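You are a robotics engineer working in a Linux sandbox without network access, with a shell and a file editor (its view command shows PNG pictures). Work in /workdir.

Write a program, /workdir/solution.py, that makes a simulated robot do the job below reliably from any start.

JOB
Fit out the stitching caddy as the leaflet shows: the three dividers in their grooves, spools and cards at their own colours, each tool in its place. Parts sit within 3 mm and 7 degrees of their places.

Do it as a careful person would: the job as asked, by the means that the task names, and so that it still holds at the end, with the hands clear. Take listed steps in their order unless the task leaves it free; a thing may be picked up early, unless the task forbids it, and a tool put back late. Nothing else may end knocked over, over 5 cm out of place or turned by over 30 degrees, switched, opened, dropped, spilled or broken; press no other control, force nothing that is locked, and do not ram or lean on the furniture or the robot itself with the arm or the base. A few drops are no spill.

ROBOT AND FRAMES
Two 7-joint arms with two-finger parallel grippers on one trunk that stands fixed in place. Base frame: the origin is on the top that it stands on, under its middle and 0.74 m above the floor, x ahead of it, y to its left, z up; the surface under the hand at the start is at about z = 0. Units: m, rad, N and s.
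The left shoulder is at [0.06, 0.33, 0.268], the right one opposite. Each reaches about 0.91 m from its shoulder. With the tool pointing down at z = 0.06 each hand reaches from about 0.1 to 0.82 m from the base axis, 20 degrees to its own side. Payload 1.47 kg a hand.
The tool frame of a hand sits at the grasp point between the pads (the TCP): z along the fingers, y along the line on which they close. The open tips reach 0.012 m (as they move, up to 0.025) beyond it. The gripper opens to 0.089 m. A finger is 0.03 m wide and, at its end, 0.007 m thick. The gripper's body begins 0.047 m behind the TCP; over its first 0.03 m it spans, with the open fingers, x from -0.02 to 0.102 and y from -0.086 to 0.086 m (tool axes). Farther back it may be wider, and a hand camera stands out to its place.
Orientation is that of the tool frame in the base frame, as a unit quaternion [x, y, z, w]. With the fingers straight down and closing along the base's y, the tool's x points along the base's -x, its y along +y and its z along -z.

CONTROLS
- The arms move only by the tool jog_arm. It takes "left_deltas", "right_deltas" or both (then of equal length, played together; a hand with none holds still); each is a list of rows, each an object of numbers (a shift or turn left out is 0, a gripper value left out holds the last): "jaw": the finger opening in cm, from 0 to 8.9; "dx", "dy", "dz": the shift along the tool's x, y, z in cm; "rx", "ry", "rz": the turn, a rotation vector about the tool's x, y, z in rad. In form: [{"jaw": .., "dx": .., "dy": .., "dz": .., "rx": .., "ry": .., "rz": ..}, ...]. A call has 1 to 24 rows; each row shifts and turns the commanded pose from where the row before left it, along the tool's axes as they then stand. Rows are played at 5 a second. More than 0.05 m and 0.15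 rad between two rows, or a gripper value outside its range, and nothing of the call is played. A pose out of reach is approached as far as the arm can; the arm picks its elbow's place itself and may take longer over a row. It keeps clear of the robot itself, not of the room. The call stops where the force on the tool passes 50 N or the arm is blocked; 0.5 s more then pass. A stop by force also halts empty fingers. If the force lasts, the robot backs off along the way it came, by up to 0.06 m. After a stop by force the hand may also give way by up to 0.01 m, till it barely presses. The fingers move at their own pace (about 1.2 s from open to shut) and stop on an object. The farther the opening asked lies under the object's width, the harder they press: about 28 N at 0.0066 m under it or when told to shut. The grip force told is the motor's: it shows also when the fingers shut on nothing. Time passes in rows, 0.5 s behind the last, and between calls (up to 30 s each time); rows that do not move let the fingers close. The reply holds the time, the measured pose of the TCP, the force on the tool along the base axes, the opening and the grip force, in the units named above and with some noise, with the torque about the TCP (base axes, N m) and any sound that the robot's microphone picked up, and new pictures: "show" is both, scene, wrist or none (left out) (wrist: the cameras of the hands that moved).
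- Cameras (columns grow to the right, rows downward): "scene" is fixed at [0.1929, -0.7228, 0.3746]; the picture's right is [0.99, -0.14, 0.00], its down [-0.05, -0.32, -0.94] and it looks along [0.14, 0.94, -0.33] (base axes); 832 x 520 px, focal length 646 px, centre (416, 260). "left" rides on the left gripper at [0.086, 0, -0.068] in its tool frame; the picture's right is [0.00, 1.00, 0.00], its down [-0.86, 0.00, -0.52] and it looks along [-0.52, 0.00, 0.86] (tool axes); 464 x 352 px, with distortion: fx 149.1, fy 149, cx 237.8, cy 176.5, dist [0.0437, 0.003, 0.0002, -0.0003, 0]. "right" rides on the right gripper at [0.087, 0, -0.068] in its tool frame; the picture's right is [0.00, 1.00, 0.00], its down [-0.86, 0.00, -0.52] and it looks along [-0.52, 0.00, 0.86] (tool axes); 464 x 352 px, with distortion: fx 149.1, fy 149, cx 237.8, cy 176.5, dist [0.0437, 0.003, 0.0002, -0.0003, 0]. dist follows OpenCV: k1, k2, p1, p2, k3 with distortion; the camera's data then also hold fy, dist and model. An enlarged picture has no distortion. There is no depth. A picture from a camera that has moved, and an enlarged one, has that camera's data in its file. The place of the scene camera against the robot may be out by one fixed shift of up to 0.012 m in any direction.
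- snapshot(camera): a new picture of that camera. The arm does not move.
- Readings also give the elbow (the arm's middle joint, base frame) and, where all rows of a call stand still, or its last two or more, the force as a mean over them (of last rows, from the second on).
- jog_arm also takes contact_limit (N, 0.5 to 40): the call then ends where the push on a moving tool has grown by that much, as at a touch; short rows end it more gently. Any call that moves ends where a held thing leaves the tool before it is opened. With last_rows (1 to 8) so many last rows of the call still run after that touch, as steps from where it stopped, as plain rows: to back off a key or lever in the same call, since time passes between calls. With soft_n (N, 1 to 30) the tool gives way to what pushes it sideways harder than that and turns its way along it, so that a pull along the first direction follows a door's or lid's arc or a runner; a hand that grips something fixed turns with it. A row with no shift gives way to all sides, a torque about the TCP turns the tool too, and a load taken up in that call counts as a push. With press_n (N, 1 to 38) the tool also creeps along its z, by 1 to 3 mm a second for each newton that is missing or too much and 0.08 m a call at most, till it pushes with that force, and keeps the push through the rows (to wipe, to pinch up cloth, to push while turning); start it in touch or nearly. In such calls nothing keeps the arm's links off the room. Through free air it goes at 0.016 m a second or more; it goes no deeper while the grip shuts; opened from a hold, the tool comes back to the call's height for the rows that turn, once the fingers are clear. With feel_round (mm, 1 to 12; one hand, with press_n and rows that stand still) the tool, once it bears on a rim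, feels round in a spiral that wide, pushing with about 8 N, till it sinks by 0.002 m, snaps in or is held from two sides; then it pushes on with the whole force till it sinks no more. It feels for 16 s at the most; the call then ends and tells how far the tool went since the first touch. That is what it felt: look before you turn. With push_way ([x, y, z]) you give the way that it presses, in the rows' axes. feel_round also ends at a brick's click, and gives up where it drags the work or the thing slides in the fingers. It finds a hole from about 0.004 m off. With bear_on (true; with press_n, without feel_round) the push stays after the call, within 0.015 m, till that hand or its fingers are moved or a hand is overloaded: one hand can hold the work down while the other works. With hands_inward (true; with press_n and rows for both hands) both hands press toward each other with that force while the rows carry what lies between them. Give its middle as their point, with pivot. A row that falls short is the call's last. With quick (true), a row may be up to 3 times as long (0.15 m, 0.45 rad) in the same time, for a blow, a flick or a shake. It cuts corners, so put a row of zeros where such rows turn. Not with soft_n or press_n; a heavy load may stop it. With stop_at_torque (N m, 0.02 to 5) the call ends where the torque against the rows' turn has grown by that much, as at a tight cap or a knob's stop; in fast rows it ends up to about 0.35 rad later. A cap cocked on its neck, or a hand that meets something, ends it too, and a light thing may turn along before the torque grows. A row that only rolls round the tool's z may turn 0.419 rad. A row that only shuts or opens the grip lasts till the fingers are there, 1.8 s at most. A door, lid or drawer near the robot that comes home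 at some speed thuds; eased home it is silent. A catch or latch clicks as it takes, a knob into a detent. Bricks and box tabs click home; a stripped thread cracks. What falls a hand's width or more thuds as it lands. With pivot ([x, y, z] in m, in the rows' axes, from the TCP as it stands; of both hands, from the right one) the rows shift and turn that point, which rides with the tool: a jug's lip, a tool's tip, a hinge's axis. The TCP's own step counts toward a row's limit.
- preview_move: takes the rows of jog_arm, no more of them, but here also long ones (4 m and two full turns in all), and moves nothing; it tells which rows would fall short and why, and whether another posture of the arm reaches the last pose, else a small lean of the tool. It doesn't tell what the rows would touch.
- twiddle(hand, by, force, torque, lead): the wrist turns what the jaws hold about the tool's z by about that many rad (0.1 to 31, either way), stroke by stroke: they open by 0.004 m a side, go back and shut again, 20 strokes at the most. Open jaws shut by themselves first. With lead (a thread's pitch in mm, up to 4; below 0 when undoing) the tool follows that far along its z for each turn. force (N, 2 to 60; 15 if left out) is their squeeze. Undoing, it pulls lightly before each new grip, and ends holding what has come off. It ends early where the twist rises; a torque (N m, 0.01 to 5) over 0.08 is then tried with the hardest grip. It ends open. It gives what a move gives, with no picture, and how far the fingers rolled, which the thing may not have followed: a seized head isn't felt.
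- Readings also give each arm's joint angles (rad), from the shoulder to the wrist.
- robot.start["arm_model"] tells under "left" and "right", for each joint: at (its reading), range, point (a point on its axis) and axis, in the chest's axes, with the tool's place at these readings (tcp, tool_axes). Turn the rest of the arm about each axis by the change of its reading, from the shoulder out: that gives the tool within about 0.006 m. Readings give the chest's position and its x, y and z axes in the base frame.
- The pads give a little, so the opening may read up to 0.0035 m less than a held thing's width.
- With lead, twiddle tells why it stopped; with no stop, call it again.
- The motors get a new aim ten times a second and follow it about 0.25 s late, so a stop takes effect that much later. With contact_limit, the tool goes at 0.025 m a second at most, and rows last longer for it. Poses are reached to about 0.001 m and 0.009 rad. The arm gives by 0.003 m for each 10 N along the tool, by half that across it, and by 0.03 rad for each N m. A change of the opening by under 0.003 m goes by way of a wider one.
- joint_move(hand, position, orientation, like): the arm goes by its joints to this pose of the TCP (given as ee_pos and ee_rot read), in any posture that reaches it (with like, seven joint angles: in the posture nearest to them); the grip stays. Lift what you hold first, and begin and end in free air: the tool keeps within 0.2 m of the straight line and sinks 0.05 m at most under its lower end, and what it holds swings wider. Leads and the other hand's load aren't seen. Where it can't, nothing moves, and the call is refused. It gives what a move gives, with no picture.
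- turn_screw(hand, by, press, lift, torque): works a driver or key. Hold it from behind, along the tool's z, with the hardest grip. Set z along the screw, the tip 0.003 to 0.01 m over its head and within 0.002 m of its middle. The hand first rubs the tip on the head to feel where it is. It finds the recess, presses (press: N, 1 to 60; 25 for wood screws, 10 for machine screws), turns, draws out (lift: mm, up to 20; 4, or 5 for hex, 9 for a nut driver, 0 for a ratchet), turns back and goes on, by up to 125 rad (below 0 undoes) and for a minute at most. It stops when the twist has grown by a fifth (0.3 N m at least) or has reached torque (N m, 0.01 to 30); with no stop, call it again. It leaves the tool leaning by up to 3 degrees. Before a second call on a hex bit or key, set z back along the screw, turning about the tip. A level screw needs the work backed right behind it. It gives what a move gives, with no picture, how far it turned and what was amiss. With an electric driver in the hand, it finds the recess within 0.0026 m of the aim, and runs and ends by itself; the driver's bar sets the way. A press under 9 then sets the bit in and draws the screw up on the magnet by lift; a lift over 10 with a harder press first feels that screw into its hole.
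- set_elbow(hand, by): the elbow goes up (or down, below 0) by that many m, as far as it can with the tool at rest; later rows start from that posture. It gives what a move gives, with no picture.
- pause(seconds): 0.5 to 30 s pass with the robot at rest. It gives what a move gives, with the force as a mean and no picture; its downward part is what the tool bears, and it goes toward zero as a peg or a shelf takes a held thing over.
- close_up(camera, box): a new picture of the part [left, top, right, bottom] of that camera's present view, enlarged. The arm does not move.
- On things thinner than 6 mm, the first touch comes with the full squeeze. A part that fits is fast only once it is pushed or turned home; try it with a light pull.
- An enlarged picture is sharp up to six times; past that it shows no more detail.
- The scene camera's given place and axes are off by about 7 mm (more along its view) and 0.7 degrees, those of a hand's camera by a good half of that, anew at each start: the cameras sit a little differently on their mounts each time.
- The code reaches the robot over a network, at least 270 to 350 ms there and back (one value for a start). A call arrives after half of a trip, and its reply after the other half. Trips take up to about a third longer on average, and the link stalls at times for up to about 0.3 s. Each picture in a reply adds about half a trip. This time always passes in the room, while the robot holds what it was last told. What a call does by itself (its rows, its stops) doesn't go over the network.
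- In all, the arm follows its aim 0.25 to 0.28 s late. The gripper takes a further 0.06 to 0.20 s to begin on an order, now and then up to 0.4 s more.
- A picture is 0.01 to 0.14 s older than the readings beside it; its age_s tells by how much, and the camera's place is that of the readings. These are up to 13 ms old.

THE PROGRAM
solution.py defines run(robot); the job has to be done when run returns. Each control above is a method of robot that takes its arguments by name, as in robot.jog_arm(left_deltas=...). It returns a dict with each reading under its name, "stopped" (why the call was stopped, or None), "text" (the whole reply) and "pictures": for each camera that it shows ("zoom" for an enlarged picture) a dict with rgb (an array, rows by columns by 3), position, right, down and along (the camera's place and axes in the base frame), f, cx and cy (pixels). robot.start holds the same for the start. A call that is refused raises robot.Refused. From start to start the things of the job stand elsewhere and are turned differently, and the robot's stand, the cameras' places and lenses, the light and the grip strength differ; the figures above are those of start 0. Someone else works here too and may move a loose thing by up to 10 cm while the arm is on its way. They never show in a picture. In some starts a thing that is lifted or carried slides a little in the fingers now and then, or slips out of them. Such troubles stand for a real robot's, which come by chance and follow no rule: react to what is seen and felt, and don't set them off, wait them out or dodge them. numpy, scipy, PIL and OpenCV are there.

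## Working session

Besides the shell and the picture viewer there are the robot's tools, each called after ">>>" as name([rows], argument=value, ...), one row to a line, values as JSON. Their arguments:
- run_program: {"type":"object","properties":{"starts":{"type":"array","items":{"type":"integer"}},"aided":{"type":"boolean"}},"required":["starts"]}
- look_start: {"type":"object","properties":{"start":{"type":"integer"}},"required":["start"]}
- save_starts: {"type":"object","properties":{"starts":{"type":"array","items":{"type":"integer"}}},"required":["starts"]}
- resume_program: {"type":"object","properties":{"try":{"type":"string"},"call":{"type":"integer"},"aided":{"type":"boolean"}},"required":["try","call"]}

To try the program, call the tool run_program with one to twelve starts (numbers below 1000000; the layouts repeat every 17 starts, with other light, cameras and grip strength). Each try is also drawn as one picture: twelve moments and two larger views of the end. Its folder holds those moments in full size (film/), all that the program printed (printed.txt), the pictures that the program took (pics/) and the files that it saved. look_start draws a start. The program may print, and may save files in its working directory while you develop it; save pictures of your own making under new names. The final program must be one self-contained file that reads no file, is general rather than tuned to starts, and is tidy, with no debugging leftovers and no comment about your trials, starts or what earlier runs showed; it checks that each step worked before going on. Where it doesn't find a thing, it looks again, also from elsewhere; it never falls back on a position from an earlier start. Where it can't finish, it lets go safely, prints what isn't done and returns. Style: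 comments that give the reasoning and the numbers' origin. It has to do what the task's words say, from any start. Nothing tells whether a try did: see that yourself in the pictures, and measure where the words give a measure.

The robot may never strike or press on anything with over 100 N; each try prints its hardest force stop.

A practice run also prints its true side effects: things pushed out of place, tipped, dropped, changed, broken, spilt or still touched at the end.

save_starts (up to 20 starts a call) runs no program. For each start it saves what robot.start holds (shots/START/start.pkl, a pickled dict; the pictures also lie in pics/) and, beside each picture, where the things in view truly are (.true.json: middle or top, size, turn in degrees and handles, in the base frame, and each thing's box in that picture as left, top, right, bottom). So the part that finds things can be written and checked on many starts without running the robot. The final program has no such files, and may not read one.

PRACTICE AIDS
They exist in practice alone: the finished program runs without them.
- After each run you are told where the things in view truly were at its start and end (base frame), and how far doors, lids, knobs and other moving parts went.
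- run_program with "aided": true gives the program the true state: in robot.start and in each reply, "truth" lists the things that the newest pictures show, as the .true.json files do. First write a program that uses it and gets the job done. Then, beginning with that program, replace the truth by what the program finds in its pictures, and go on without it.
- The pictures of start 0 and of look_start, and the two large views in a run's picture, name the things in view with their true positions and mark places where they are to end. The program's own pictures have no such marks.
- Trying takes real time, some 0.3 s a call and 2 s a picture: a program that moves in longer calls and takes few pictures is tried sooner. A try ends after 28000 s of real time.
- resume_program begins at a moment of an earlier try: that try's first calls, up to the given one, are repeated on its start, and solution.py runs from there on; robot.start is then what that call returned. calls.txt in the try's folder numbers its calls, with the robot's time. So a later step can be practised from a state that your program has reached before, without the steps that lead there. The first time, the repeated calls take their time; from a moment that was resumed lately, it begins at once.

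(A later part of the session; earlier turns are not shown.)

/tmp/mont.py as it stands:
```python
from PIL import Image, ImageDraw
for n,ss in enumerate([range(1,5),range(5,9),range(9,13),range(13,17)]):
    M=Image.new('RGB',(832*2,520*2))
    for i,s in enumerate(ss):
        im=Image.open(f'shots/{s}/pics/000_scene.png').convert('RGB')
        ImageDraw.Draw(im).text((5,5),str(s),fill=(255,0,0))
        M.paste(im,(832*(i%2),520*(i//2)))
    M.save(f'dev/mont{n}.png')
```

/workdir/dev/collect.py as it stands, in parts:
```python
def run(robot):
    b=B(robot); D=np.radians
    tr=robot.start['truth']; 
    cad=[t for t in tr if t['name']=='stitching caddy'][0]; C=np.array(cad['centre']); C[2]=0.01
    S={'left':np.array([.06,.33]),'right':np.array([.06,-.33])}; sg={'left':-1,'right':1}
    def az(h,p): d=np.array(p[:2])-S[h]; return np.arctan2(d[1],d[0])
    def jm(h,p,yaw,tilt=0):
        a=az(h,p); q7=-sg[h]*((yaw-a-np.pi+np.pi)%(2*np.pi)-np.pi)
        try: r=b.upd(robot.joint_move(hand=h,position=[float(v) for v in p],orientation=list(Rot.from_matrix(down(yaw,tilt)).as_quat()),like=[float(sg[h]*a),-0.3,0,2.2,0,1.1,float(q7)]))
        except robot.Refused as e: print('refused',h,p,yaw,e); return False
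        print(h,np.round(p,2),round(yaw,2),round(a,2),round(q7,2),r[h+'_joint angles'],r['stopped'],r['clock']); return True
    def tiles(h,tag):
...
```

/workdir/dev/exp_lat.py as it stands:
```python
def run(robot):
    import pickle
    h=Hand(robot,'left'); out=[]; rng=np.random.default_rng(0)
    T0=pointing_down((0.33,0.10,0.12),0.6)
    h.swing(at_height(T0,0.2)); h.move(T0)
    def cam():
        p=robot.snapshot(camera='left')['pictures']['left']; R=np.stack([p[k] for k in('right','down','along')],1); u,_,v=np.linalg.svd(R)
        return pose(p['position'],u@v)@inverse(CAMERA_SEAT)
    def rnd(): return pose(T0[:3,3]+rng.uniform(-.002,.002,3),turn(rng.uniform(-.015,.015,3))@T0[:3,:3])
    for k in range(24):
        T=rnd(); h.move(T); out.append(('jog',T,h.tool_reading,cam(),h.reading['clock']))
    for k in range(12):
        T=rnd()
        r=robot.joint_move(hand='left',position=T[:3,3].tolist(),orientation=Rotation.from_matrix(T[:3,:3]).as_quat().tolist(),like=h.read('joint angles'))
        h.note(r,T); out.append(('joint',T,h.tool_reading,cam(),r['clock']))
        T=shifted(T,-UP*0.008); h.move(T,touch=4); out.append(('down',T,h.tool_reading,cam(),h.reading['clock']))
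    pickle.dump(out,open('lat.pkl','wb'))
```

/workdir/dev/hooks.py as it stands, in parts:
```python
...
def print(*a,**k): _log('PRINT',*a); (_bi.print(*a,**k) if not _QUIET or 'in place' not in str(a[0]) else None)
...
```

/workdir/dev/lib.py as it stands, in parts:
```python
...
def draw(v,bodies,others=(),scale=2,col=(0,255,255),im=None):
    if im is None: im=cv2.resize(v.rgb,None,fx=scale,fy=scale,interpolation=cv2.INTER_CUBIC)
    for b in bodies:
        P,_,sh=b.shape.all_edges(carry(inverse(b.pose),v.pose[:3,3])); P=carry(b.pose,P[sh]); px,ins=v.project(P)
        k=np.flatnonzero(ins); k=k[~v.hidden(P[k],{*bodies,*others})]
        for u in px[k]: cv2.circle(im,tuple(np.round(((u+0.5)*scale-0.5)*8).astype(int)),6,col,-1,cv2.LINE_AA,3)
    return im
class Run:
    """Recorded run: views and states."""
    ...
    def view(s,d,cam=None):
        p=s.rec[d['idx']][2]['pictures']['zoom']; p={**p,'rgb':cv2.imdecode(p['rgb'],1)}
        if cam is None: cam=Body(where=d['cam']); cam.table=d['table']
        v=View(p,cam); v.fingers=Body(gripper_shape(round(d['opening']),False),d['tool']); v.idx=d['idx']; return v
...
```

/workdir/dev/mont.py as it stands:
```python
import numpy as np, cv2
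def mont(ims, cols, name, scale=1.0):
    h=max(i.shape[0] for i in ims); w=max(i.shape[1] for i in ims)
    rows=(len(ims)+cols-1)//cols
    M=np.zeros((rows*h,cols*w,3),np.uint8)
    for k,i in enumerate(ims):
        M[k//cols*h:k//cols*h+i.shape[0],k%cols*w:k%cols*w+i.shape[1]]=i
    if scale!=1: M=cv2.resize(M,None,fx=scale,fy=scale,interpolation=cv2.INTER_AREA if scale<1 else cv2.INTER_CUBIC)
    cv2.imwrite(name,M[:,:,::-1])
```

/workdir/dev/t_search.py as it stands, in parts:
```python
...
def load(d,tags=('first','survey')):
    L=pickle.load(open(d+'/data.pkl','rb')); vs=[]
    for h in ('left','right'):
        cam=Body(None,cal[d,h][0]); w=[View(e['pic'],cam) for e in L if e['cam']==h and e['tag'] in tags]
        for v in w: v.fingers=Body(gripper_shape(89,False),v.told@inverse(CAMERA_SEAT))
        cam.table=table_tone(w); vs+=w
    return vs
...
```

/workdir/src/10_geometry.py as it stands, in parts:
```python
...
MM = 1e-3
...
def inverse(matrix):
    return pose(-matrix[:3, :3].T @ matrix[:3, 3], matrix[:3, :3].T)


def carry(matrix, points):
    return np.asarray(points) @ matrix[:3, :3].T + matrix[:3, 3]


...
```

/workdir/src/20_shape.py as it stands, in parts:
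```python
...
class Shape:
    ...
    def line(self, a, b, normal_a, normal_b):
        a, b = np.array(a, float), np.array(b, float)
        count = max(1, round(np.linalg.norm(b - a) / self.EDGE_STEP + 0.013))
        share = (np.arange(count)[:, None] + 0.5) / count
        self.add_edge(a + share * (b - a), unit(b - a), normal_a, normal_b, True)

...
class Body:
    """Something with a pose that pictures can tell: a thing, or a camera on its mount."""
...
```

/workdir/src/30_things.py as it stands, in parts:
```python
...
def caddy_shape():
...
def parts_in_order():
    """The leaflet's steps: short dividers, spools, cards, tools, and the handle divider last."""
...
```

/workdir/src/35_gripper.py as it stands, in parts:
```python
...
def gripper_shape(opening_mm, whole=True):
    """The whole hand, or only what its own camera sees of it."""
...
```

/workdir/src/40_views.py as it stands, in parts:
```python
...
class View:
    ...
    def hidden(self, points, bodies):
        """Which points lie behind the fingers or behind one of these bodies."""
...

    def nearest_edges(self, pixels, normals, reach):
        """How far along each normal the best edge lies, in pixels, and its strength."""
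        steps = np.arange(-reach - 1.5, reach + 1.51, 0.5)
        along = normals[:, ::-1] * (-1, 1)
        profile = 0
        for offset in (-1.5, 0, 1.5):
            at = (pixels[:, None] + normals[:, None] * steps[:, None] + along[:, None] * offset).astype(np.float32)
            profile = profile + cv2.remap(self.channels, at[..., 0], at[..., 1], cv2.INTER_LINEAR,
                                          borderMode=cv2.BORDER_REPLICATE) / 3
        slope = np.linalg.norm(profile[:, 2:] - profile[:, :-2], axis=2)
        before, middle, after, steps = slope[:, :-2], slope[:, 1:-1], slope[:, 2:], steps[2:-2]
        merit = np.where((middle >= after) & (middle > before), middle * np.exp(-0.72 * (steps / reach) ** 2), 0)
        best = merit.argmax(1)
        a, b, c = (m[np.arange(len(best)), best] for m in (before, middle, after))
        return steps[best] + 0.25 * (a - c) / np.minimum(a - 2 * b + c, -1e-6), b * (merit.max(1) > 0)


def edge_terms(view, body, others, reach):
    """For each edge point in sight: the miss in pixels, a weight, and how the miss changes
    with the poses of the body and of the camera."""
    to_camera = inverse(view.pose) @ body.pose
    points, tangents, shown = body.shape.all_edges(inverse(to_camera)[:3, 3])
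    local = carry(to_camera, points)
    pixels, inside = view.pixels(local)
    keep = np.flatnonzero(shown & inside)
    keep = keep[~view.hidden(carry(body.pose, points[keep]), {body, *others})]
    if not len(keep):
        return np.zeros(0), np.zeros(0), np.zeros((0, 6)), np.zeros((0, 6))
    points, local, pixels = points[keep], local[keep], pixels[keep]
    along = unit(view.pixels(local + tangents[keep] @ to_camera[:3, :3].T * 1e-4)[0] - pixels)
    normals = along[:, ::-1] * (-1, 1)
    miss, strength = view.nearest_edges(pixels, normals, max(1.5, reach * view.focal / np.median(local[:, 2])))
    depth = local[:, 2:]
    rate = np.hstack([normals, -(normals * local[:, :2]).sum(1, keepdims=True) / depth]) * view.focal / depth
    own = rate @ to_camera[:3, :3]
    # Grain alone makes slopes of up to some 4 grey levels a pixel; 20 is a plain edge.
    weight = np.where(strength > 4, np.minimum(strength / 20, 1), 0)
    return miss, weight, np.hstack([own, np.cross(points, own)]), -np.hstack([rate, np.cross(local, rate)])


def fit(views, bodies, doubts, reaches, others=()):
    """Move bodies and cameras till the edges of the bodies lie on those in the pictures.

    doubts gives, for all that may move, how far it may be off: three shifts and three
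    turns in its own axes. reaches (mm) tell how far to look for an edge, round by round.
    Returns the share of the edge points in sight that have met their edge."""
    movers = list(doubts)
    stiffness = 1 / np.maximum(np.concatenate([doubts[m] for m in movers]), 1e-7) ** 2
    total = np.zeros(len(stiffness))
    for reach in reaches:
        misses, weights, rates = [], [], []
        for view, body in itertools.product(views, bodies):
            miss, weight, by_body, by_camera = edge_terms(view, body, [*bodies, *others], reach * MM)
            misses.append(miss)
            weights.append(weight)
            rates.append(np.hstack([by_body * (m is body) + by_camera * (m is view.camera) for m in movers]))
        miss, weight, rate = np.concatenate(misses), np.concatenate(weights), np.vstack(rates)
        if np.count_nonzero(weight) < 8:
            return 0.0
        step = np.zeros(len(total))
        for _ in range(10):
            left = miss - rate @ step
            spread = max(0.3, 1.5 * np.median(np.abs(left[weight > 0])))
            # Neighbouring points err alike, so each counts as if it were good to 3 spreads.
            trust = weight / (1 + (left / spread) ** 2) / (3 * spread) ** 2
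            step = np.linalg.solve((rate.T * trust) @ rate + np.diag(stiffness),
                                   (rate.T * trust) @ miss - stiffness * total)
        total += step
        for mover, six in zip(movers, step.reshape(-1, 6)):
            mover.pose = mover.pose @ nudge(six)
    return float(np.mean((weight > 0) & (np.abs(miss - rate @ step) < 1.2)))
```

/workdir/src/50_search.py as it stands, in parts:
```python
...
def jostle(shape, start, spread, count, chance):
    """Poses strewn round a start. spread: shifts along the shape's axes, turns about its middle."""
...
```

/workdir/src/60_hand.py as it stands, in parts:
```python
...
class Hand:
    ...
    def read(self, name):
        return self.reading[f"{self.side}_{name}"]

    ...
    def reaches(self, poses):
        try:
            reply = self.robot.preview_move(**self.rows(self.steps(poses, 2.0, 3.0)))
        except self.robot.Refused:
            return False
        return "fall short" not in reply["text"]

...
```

View /workdir/dev/a.png

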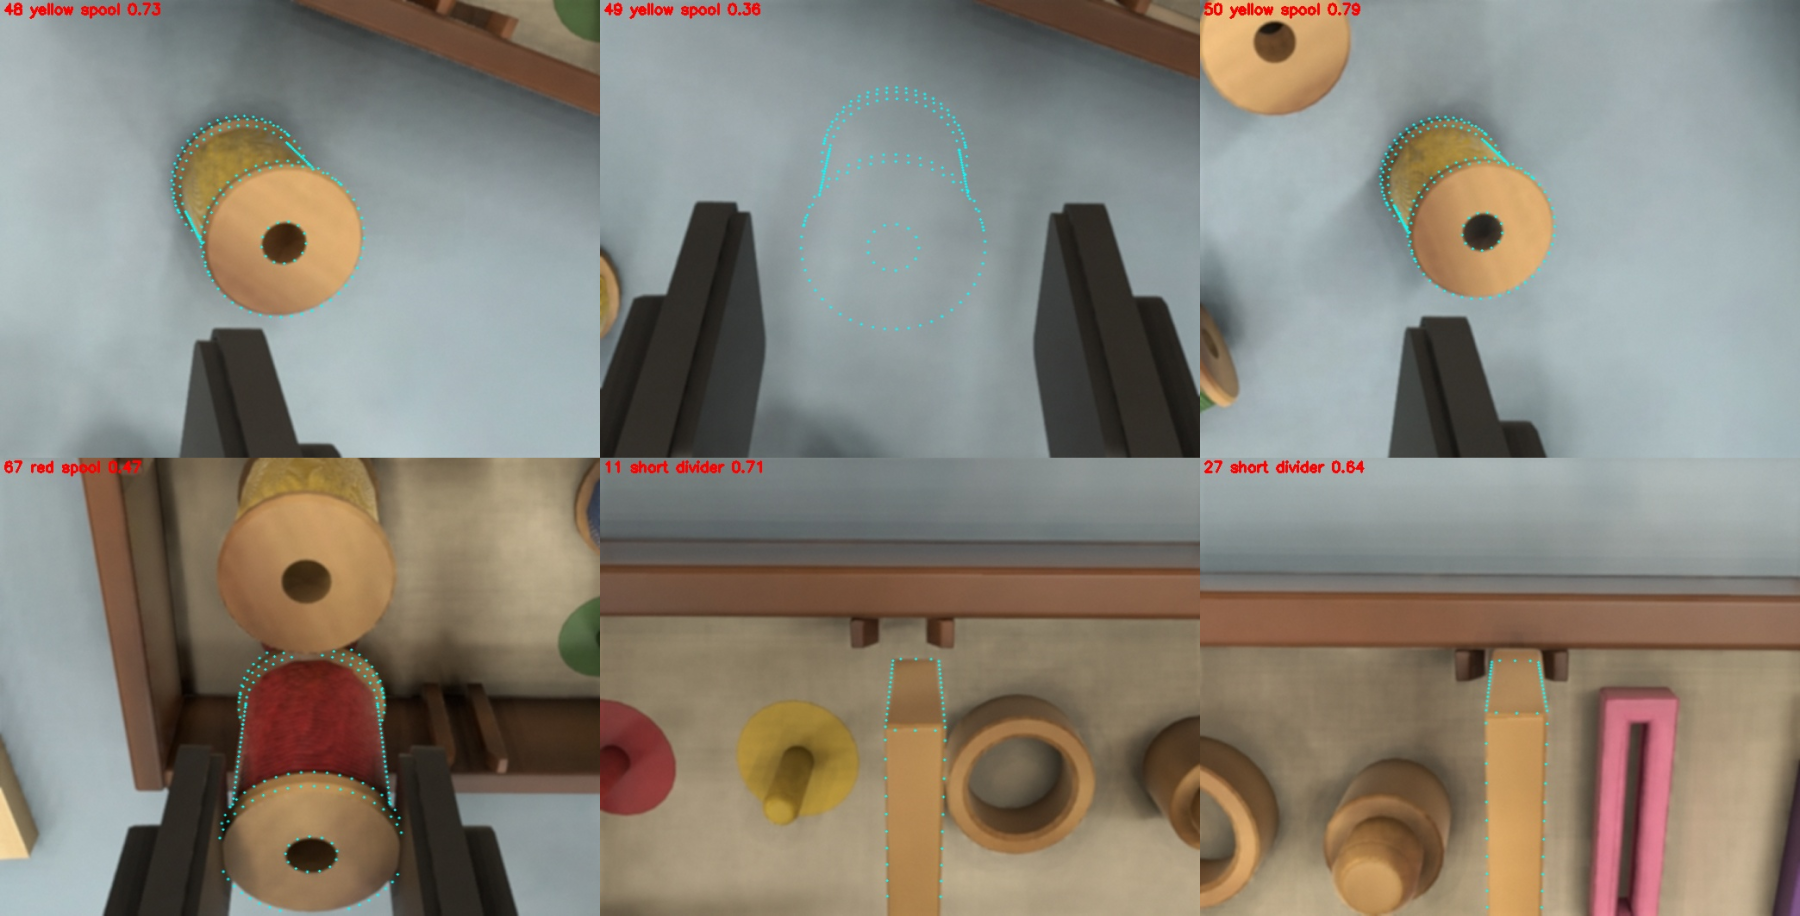

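```bash
cd /workdir; python3 - <<'E'
def sub(f,a,b,n=1):
    s=open(f).read(); assert s.count(a)>=1,(f,a); open(f,'w').write(s.replace(a,b,n))
sub('src/20_shape.py',"count = max(1, round(np.linalg.norm(b - a) / self.EDGE_STEP + 0.013))","""# A short edge, as at a board's end, may be all that tells one direction: it gets more points.
        length = np.linalg.norm(b - a)
        count = round(max(length / self.EDGE_STEP, min(length * 1.2, 7)) + 0.013)""")
sub('src/40_views.py',"""            spread = max(0.3, 1.5 * np.median(np.abs(left[weight > 0])))""","""            # While the reach is long, a point that is far from its edge still has a say.
            spread = max(0.3, 1.5 * np.median(np.abs(left[weight > 0])), 1.2 * (reach - reaches[-1]))""")
E
cat > dev/t_held.py <<'E'
from lib import *
np.set_printoptions(linewidth=200,precision=1,suppress=True)
kind=sys.argv[1]; rng=np.random.default_rng(1); ims=[]
shapes={p.name:p.shape for p in parts_in_order()}; shapes['caddy']=caddy_shape()
for name in sys.argv[2].split(','):
    r=Run(name); seen=set(); cnt=0
    for f in r.fits:
        key=f['views'][-1]['idx']
        if kind in f['name'] and f['pose'][2,3]>0.02 and key not in seen and not np.allclose(f['doubt'][3],0.03):
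            seen.add(key); cnt+=1
            if cnt>int(sys.argv[3]): break
            vs=[r.view(d) for d in f['views']]; sh=shapes[f['name']]; oth=[Body(shapes[n],p) for n,p in f['others'] if n=='caddy']
            doubt=np.array([3,.7,3,15,50,10*('div' in kind or 'card' in kind)])*MM; res=[]; t=time.time()
            for k in range(8):
                b=Body(sh,jostle(sh,f['start'],doubt*0.5*(k>0),1,rng)[0]); q=fit(vs,[b],{b:doubt},np.geomspace(3,.7,6),oth)
                h=inverse(vs[0].fingers.pose)@b.pose; res.append((q,h,b.pose))
            res.sort(key=lambda e:-e[0])
            print(name[-1],f['n'],f"{time.time()-t:.1f}s",' | '.join(f"{q:.2f} {h[0,3]*1e3:.1f} {h[2,3]*1e3:.1f} {np.degrees(math.asin(h[0,2])):.1f}" for q,h,_ in res[:8:2]+res[-1:]))
            b.pose=res[0][2]; ims+=[draw(v,[b],oth)[:,280:650] for v in vs[-2:]]
mont(ims[:20],10,'dev/a.png',0.5)
E
python3 dev/t_held.py short 012_start2,012_start3,012_start1 4
```

```text
2 11 1.0s 0.68 -0.7 38.5 0.1 | 0.68 -0.7 38.4 0.1 | 0.68 -0.7 38.5 0.1 | 0.67 -0.6 38.4 0.1 | 0.55 4.1 38.5 2.5
2 14 1.1s 0.71 -0.6 38.3 0.1 | 0.70 -0.6 38.3 0.1 | 0.69 -0.6 38.3 0.1 | 0.68 -0.5 38.0 -0.1 | 0.68 -0.5 38.1 -0.0
2 17 1.0s 0.68 0.4 37.7 -0.5 | 0.63 1.1 36.9 -1.0 | 0.62 1.2 36.8 -1.0 | 0.61 1.3 36.7 -1.1 | 0.49 4.0 40.0 3.8
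2 24 1.1s 0.68 -0.0 39.2 0.2 | 0.66 -0.1 39.3 0.3 | 0.64 -0.1 39.2 0.3 | 0.64 -0.1 39.3 0.3 | 0.60 -0.2 38.1 1.4
3 10 1.1s 0.74 0.6 38.2 0.1 | 0.74 0.6 38.2 0.1 | 0.73 0.6 38.2 0.1 | 0.72 0.6 38.3 0.1 | 0.71 0.5 38.4 0.2
3 13 1.1s 0.73 0.4 38.3 0.2 | 0.69 0.4 37.0 1.2 | 0.68 1.7 37.8 0.4 | 0.67 2.2 36.4 -0.8 | 0.66 2.0 36.7 -0.6
3 16 1.0s 0.81 -0.0 40.1 0.4 | 0.78 0.2 38.5 0.7 | 0.78 0.2 38.5 0.8 | 0.77 0.5 39.7 -1.7 | 0.77 4.7 39.5 -1.6
3 18 1.0s 0.77 -0.8 37.8 4.9 | 0.75 1.5 38.8 1.5 | 0.72 1.6 38.5 1.4 | 0.70 -0.7 38.9 2.6 | 0.67 1.6 38.3 1.5
1 10 0.8s 0.81 0.9 40.5 -0.3 | 0.81 0.9 40.5 -0.3 | 0.81 0.9 40.6 -0.2 | 0.81 0.9 40.6 -0.2 | 0.65 4.2 41.1 2.3
1 12 1.0s 0.81 0.9 40.3 -0.2 | 0.80 0.9 40.4 -0.2 | 0.80 0.9 40.3 -0.2 | 0.79 0.9 40.3 -0.2 | 0.79 0.9 40.3 -0.2
1 14 0.8s 0.81 0.8 40.5 -0.2 | 0.80 0.8 40.5 -0.3 | 0.80 0.8 40.5 -0.3 | 0.78 0.9 40.3 -0.4 | 0.77 0.9 40.2 -0.2
1 20 0.8s 0.80 -1.8 39.6 -0.2 | 0.80 -1.8 39.6 -0.2 | 0.79 -1.8 39.6 -0.2 | 0.79 -1.8 39.6 -0.2 | 0.76 -0.9 38.9 -0.5
```

View /workdir/dev/a.png

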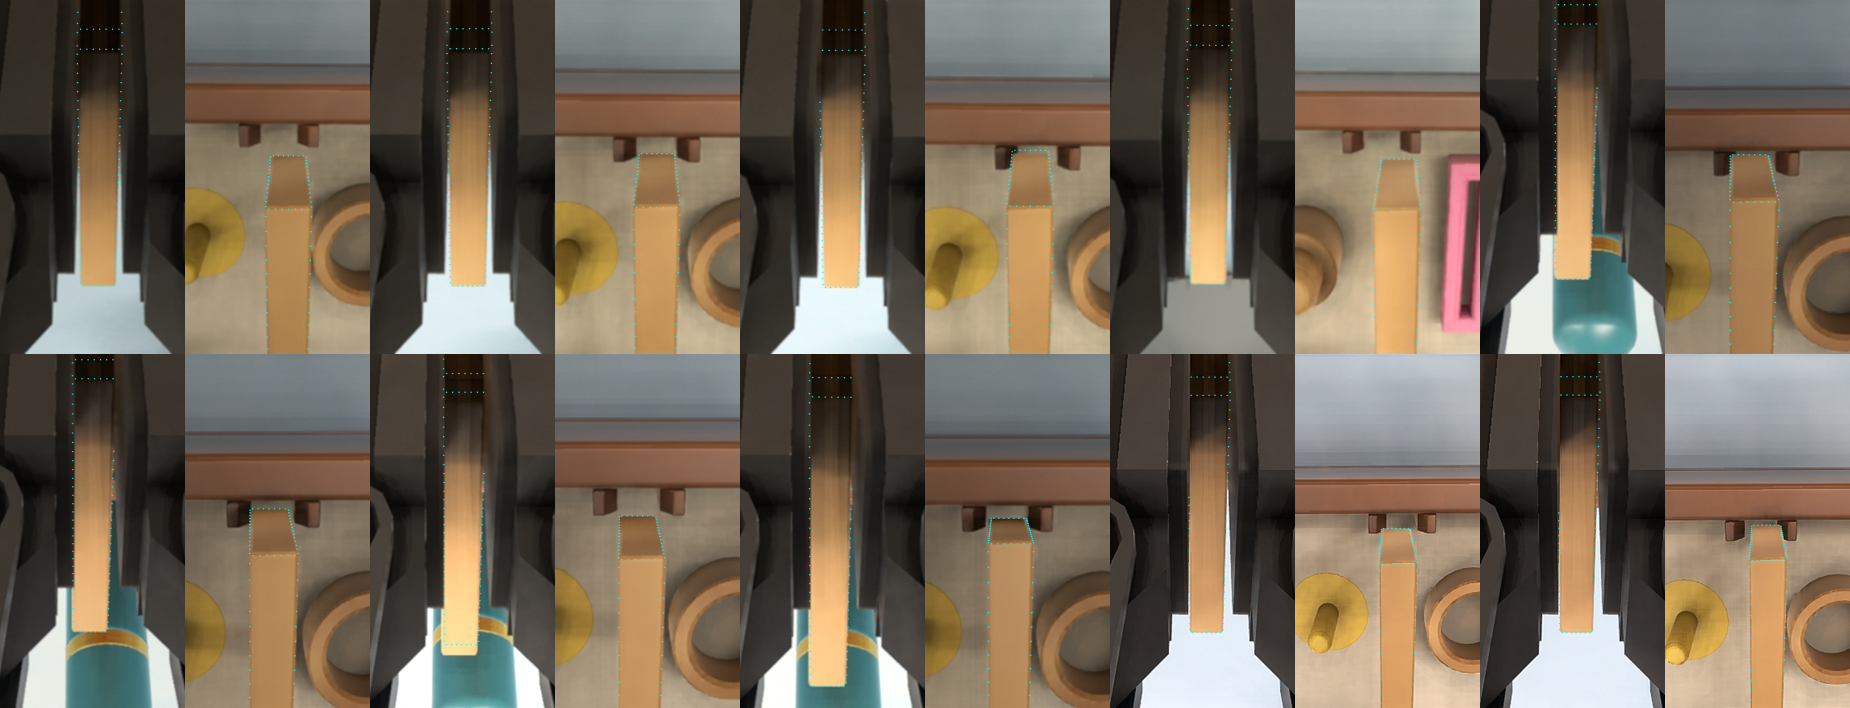

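```bash
cd /workdir; python3 - <<'E'
def sub(f,a,b,n=1):
    s=open(f).read(); assert s.count(a)>=1,(f,a); open(f,'w').write(s.replace(a,b,n))
f='src/40_views.py'
sub(f,"""    Returns the share of the edge points in sight that have met their edge.\"\"\"""","""    Returns the share of the edge points in sight that have met their edge, each counted by
    how much of the pose hangs on it.\"\"\"""")
sub(f,"""        misses, weights, rates = [], [], []
""","""        misses, weights, rates, scales = [], [], [], []
""")
sub(f,"""            weights.append(weight)
""","""            weights.append(weight)
            scales.append(np.linalg.norm(by_body[:, :3], axis=1))
""")
sub(f,"""    return float(np.mean((weight > 0) & (np.abs(miss - rate @ step) < 1.2)))""","""    met = (weight > 0) & (np.abs(miss - rate @ step) < np.maximum(1.2, 0.25 * MM * np.concatenate(scales)))
    leverage = (rate * np.linalg.solve(rate.T @ rate + np.diag(stiffness), rate.T).T).sum(1)
    return float(np.average(met, weights=leverage + leverage.mean() / 2))""")
sub(f,"""    keep = keep[~view.hidden(carry(body.pose, points[keep]), {body, *others})]
""","""    placed = carry(body.pose, points[keep])
    keep = keep[~view.hidden(placed, {body, *others}) & ~view.in_shade(placed)]
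""")
sub(f,"""    def nearest_edges(""","""    def in_shade(self, points):
        \"\"\"Which points lie between nearly shut pads, where it is too dark to see an edge.\"\"\"
        _, half_gap, tip = np.abs(self.fingers.shape.corners[1])
        x, y, z = carry(inverse(self.fingers.pose), points).T
        return (half_gap < 0.004) & (np.abs(x + 0.002) < 0.016) & (np.abs(y) < 0.006) & (z < tip + 0.003)

    def nearest_edges(""")
sub('dev/t_held.py','range(8)','range(12)')
E
python3 -c "
import sys; sys.path.insert(0,'dev')
from lib import *
print(gripper_shape(6,False).corners[:8]*1000)"; python3 dev/t_held.py short 012_start2,012_start3,012_start1 4
```

```text
[[-15.         -10.         -15.22825227]
 [-15.         -10.          24.77174773]
 [-15.          -3.         -15.22825227]
 [-15.          -3.          24.77174773]
 [ 15.         -10.         -15.22825227]
 [ 15.         -10.          24.77174773]
 [ 15.          -3.         -15.22825227]
 [ 15.          -3.          24.77174773]]
2 11 1.5s 0.74 -1.0 39.1 0.6 | 0.71 -0.7 38.5 0.1 | 0.67 -0.7 38.5 0.1 | 0.66 -0.8 38.7 0.3 | 0.56 4.1 38.5 2.5
2 14 1.5s 0.71 -0.6 38.3 0.1 | 0.70 -0.6 38.2 0.1 | 0.70 -0.6 38.3 0.1 | 0.70 -0.6 38.2 0.1 | 0.59 2.3 37.0 0.2
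2 17 1.5s 0.78 -0.5 38.3 -0.2 | 0.78 -0.5 38.4 -0.1 | 0.76 -0.6 38.4 -0.1 | 0.68 1.4 36.6 -1.1 | 0.62 1.5 36.5 -1.2
2 24 1.2s 0.71 -0.1 39.2 0.3 | 0.68 -0.0 39.2 0.2 | 0.68 -0.1 39.3 0.3 | 0.67 -0.1 39.3 0.3 | 0.65 -0.0 39.2 0.2
3 10 1.1s 0.75 0.6 38.2 0.1 | 0.74 0.6 38.2 0.1 | 0.74 0.6 38.2 0.1 | 0.74 0.6 38.2 0.1 | 0.65 0.1 40.5 -0.0
3 13 1.3s 0.74 0.4 38.4 0.3 | 0.73 2.2 36.4 -0.8 | 0.72 2.2 36.4 -0.8 | 0.67 0.4 37.0 1.2 | 0.60 1.8 36.3 1.3
3 16 1.4s 0.82 0.1 38.5 0.8 | 0.81 0.2 38.5 0.7 | 0.81 0.2 38.5 0.7 | 0.80 0.2 38.5 0.7 | 0.47 2.1 39.7 -1.7
3 18 1.2s 0.66 1.4 39.2 1.5 | 0.65 1.6 38.5 1.4 | 0.64 1.5 38.4 1.6 | 0.63 1.5 38.8 1.6 | 0.48 -0.7 39.0 2.5
1 10 1.2s 0.83 1.0 40.5 -0.3 | 0.82 0.9 40.5 -0.3 | 0.82 0.9 40.5 -0.2 | 0.82 0.9 40.6 -0.2 | 0.81 0.9 40.6 -0.2
1 12 1.1s 0.81 0.9 40.4 -0.2 | 0.81 0.9 40.3 -0.2 | 0.81 0.9 40.3 -0.3 | 0.81 0.9 40.3 -0.2 | 0.50 -5.0 41.1 -2.7
1 14 1.4s 0.80 0.8 40.5 -0.2 | 0.80 0.8 40.5 -0.3 | 0.80 0.8 40.5 -0.2 | 0.79 0.8 40.5 -0.3 | 0.78 0.9 40.4 -0.4
1 20 1.5s 0.79 -1.8 39.6 -0.2 | 0.78 -1.8 39.6 -0.2 | 0.78 -1.8 39.6 -0.2 | 0.78 -1.8 39.6 -0.2 | 0.61 -1.4 35.6 1.2
```

View /workdir/dev/a.png

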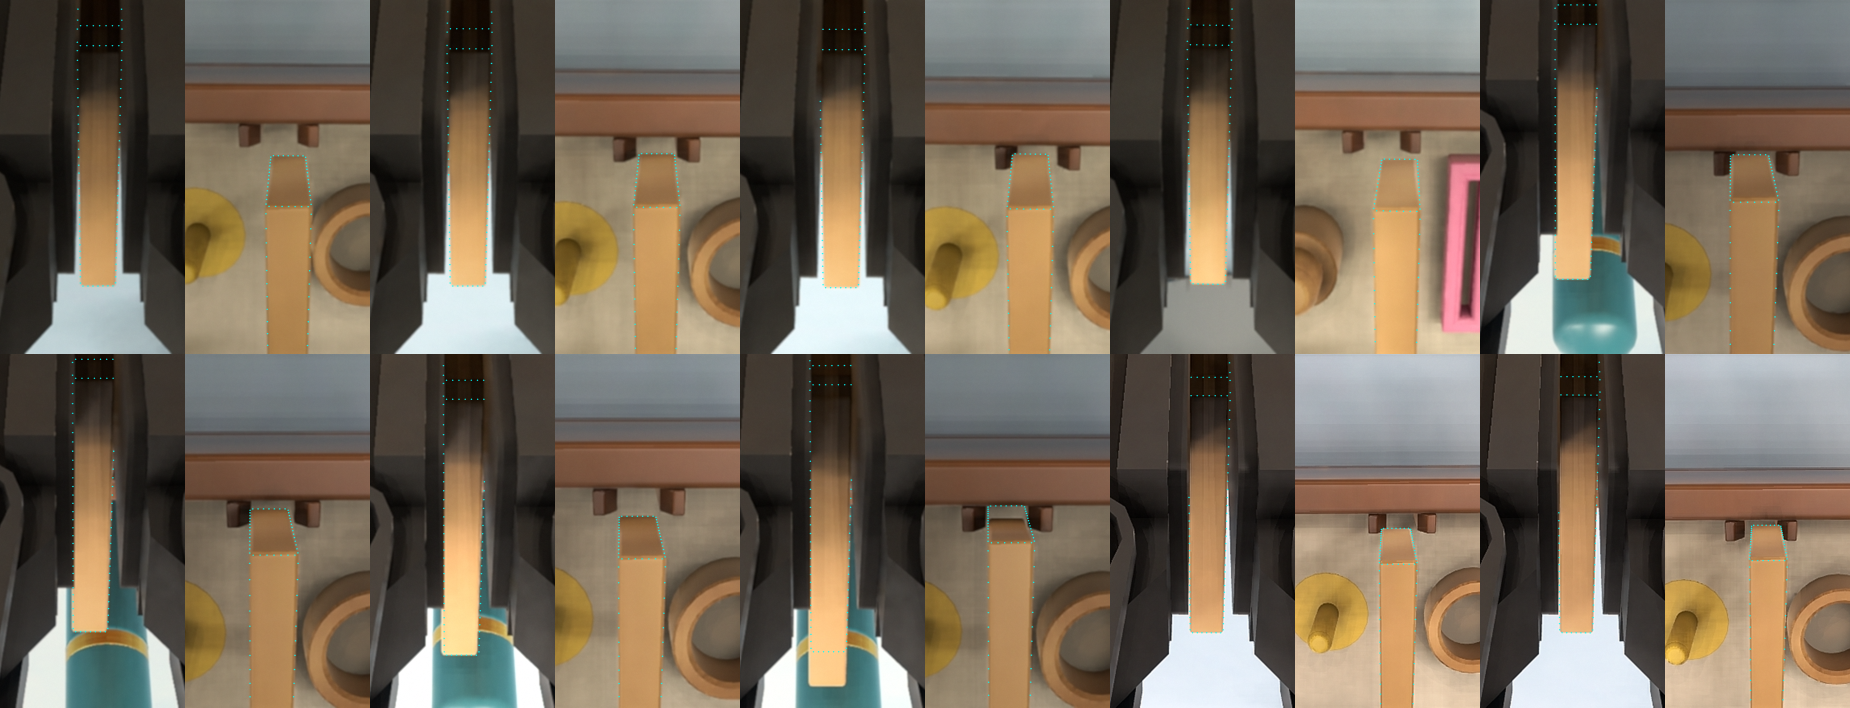

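```bash
cd /workdir; sed -i 's/np.abs(self.fingers.shape.corners\[1\])/np.abs(self.fingers.shape.corners[3])/' src/40_views.py; sed -i 's/range(12)/range(40)/; s/doubt\*0.5\*(k>0)/doubt*k\/30/; s/res\[:8:2\]+res\[-1:\]/[res[i] for i in (0,1,3,10,20)]/' dev/t_held.py;  python3 dev/t_held.py short 012_start2,012_start3 4; cp dev/a.png dev/b.png; python3 dev/t_held.py handle 012_start0,012_start3 3;  python3 dev/t_held.py spool 012_start2,012_start3 2; python3 dev/t_held.py thimble 012_start0,012_start3 2;  python3 dev/t_held.py pin 012_start2,012_start3 2; python3 dev/t_held.py needle 012_start2,012_start3 2
```

```text
2 11 4.8s 0.91 -1.0 39.1 0.6 | 0.91 -1.0 39.1 0.6 | 0.90 -0.9 38.9 0.4 | 0.85 -0.6 38.4 0.1 | 0.81 -0.7 38.5 0.1
2 14 3.4s 0.87 -0.8 38.7 0.4 | 0.86 -0.9 38.9 0.7 | 0.85 -0.6 38.3 0.2 | 0.84 -0.6 38.3 0.1 | 0.83 -0.6 38.3 0.1
2 17 3.6s 0.94 -0.6 38.5 -0.1 | 0.94 -0.6 38.5 -0.1 | 0.93 -0.6 38.6 0.0 | 0.81 -0.1 38.2 -0.2 | 0.78 1.2 36.7 -1.0
2 24 3.3s 0.86 -0.0 39.2 0.2 | 0.85 -0.0 39.2 0.2 | 0.85 -0.0 39.2 0.2 | 0.84 -0.1 39.2 0.3 | 0.79 0.0 39.1 0.2
3 10 3.7s 0.89 0.6 38.2 0.1 | 0.89 0.6 38.2 0.1 | 0.89 0.6 38.2 0.1 | 0.88 0.6 38.2 0.1 | 0.87 0.6 38.2 0.1
3 13 3.7s 0.90 0.4 38.2 0.2 | 0.87 2.2 36.3 -0.8 | 0.86 2.2 36.3 -0.8 | 0.86 2.2 36.3 -0.9 | 0.82 0.5 36.9 1.1
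3 16 4.7s 0.95 0.2 38.5 0.7 | 0.94 0.2 38.5 0.7 | 0.94 0.2 38.5 0.7 | 0.94 0.2 38.5 0.7 | 0.84 4.3 37.8 2.4
3 18 4.4s 0.89 -0.8 37.8 4.9 | 0.77 1.5 38.9 1.4 | 0.77 1.6 38.5 1.5 | 0.75 1.5 38.6 1.6 | 0.73 -1.1 39.4 4.7
0 84 6.7s 0.78 0.6 79.4 0.0 | 0.76 0.5 79.0 0.2 | 0.74 0.4 78.9 0.3 | 0.73 0.4 78.8 0.5 | 0.70 0.4 78.8 0.3
0 86 6.5s 1.00 1.5 82.3 -1.9 | 0.99 2.2 82.2 -2.6 | 0.99 1.7 82.9 -2.5 | 0.99 3.3 85.5 -4.6 | 0.98 1.5 82.4 -2.2
0 88 4.7s 0.98 -0.3 82.9 -1.1 | 0.97 -0.2 83.1 -1.1 | 0.94 -1.7 76.9 2.9 | 0.84 4.5 87.9 -4.5 | 0.79 -2.0 75.4 1.8
3 93 6.5s 0.74 0.8 81.4 0.3 | 0.71 0.8 81.2 0.2 | 0.71 0.8 81.1 0.1 | 0.68 0.8 81.2 0.2 | 0.68 0.8 81.1 0.1
3 95 7.2s 0.99 1.0 81.0 0.1 | 0.99 1.0 81.4 0.4 | 0.98 1.0 80.8 0.0 | 0.88 1.4 82.4 -1.1 | 0.82 2.1 79.1 -0.2
3 97 5.0s 0.98 1.0 81.4 -0.5 | 0.98 2.2 79.7 -1.1 | 0.98 1.8 84.4 -2.1 | 0.94 0.8 81.2 0.1 | 0.93 0.8 81.1 0.1
2 37 2.4s 0.87 -0.5 53.7 -0.2 | 0.87 -0.3 53.5 -0.2 | 0.86 -0.4 53.6 -0.1 | 0.85 -0.3 53.5 -0.4 | 0.84 -0.3 53.3 0.1
2 40 3.0s 0.84 -0.5 53.5 0.1 | 0.84 -0.4 53.4 0.2 | 0.84 -0.4 53.4 0.2 | 0.83 -0.4 53.4 0.2 | 0.83 -0.4 53.4 0.2
3 35 3.0s 0.84 0.4 51.2 -0.2 | 0.84 0.5 50.9 0.1 | 0.84 0.5 50.8 0.1 | 0.83 0.4 50.9 0.2 | 0.83 0.4 50.9 0.1
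3 38 3.4s 0.82 0.3 50.8 0.4 | 0.82 0.3 50.9 0.3 | 0.82 0.3 51.1 0.1 | 0.81 0.3 51.0 0.3 | 0.79 0.3 51.0 0.2
0 58 2.0s 0.93 -1.5 32.3 0.1 | 0.93 -1.8 32.6 0.4 | 0.93 -1.4 32.3 0.0 | 0.90 -1.6 32.5 -0.1 | 0.89 -1.5 32.4 -0.1
0 60 1.7s 0.92 -2.1 33.0 0.8 | 0.92 -1.5 32.5 -1.1 | 0.90 -1.6 32.3 0.7 | 0.90 -1.7 32.6 -0.2 | 0.89 -1.6 32.6 -0.7
3 65 1.7s 0.94 0.4 29.1 0.7 | 0.94 0.2 29.4 0.2 | 0.94 0.3 29.3 0.5 | 0.91 -0.2 29.9 -0.4 | 0.91 0.1 29.6 0.1
3 68 1.8s 1.00 0.1 29.5 0.4 | 0.97 -0.3 30.1 -1.2 | 0.97 0.1 29.6 -0.6 | 0.97 0.2 29.5 -0.0 | 0.94 -0.0 29.7 -0.1
2 80 2.5s 0.89 0.7 47.4 -0.7 | 0.88 0.6 47.5 -0.7 | 0.88 0.7 47.5 -0.7 | 0.87 0.7 47.4 -0.7 | 0.86 0.7 47.4 -0.7
3 83 2.5s 0.89 1.2 46.1 0.2 | 0.89 1.0 46.2 0.4 | 0.89 1.2 46.1 0.1 | 0.89 1.3 46.1 0.1 | 0.88 1.2 46.1 0.3
2 72 2.0s 0.90 14.9 71.3 -17.8 | 0.89 14.9 71.2 -17.7 | 0.89 15.0 71.2 -17.9 | 0.87 14.9 71.5 -18.1 | 0.86 15.0 71.2 -18.0
2 74 2.0s 0.90 14.5 71.7 -17.9 | 0.89 14.8 71.5 -18.1 | 0.89 14.9 71.8 -18.6 | 0.86 14.3 71.7 -17.6 | 0.78 12.6 72.1 -16.0
3 74 2.2s 0.97 -0.9 69.9 -0.5 | 0.95 -0.9 69.9 -0.6 | 0.92 -0.7 69.8 -0.6 | 0.81 -1.1 70.3 -0.6 | 0.67 -0.6 70.1 -1.0
3 77 1.8s 0.87 -1.0 70.1 -0.6 | 0.87 -0.9 70.1 -0.7 | 0.87 -1.0 70.0 -0.6 | 0.86 -1.0 70.0 -0.6 | 0.83 2.2 70.2 -4.2
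```

```bash
cd /workdir; cat > dev/t_sc.py <<'E'
from lib import *
ims=[]
for s in range(17):
    st=pickle.load(open(f'shots/{s}/start.pkl','rb')); p=st['pictures']['scene']
    tj=glob.glob(f'shots/{s}/pics/*scene*true.json')+glob.glob(f'shots/{s}/*scene*true.json'); T=json.load(open(tj[0]))
    T=T if isinstance(T,list) else T.get('things',T)
    c=[t for t in T if 'stitching' in t['name']][0]; b=c['box']; u,v=int((b[0]+b[2])/2),int((b[1]+b[3])/2)
    im=np.pad(np.asarray(p['rgb']),((200,200),(200,200),(0,0)))[v+200-130:v+200+70,u+200-150:u+200+150].copy()
    cv2.putText(im,f"{s} {np.round(p['position'],2).tolist()} f{p['f']:.0f}",(2,12),0,0.45,(255,0,0),1); ims.append(im)
mont(ims,6,'dev/a.png',1); print({k:v for k,v in p.items() if k!='rgb'})
E
python3 dev/t_sc.py
```

```text
{'position': array([0.0919, 0.8378, 0.4637]), 'right': array([-0.9149, -0.4037,  0.    ]), 'down': array([-0.1619,  0.3668, -0.9161]), 'along': array([ 0.3699, -0.8381, -0.401 ]), 'f': 714.3, 'cx': 416.0, 'cy': 260.0, 'age_s': 0.106}
```

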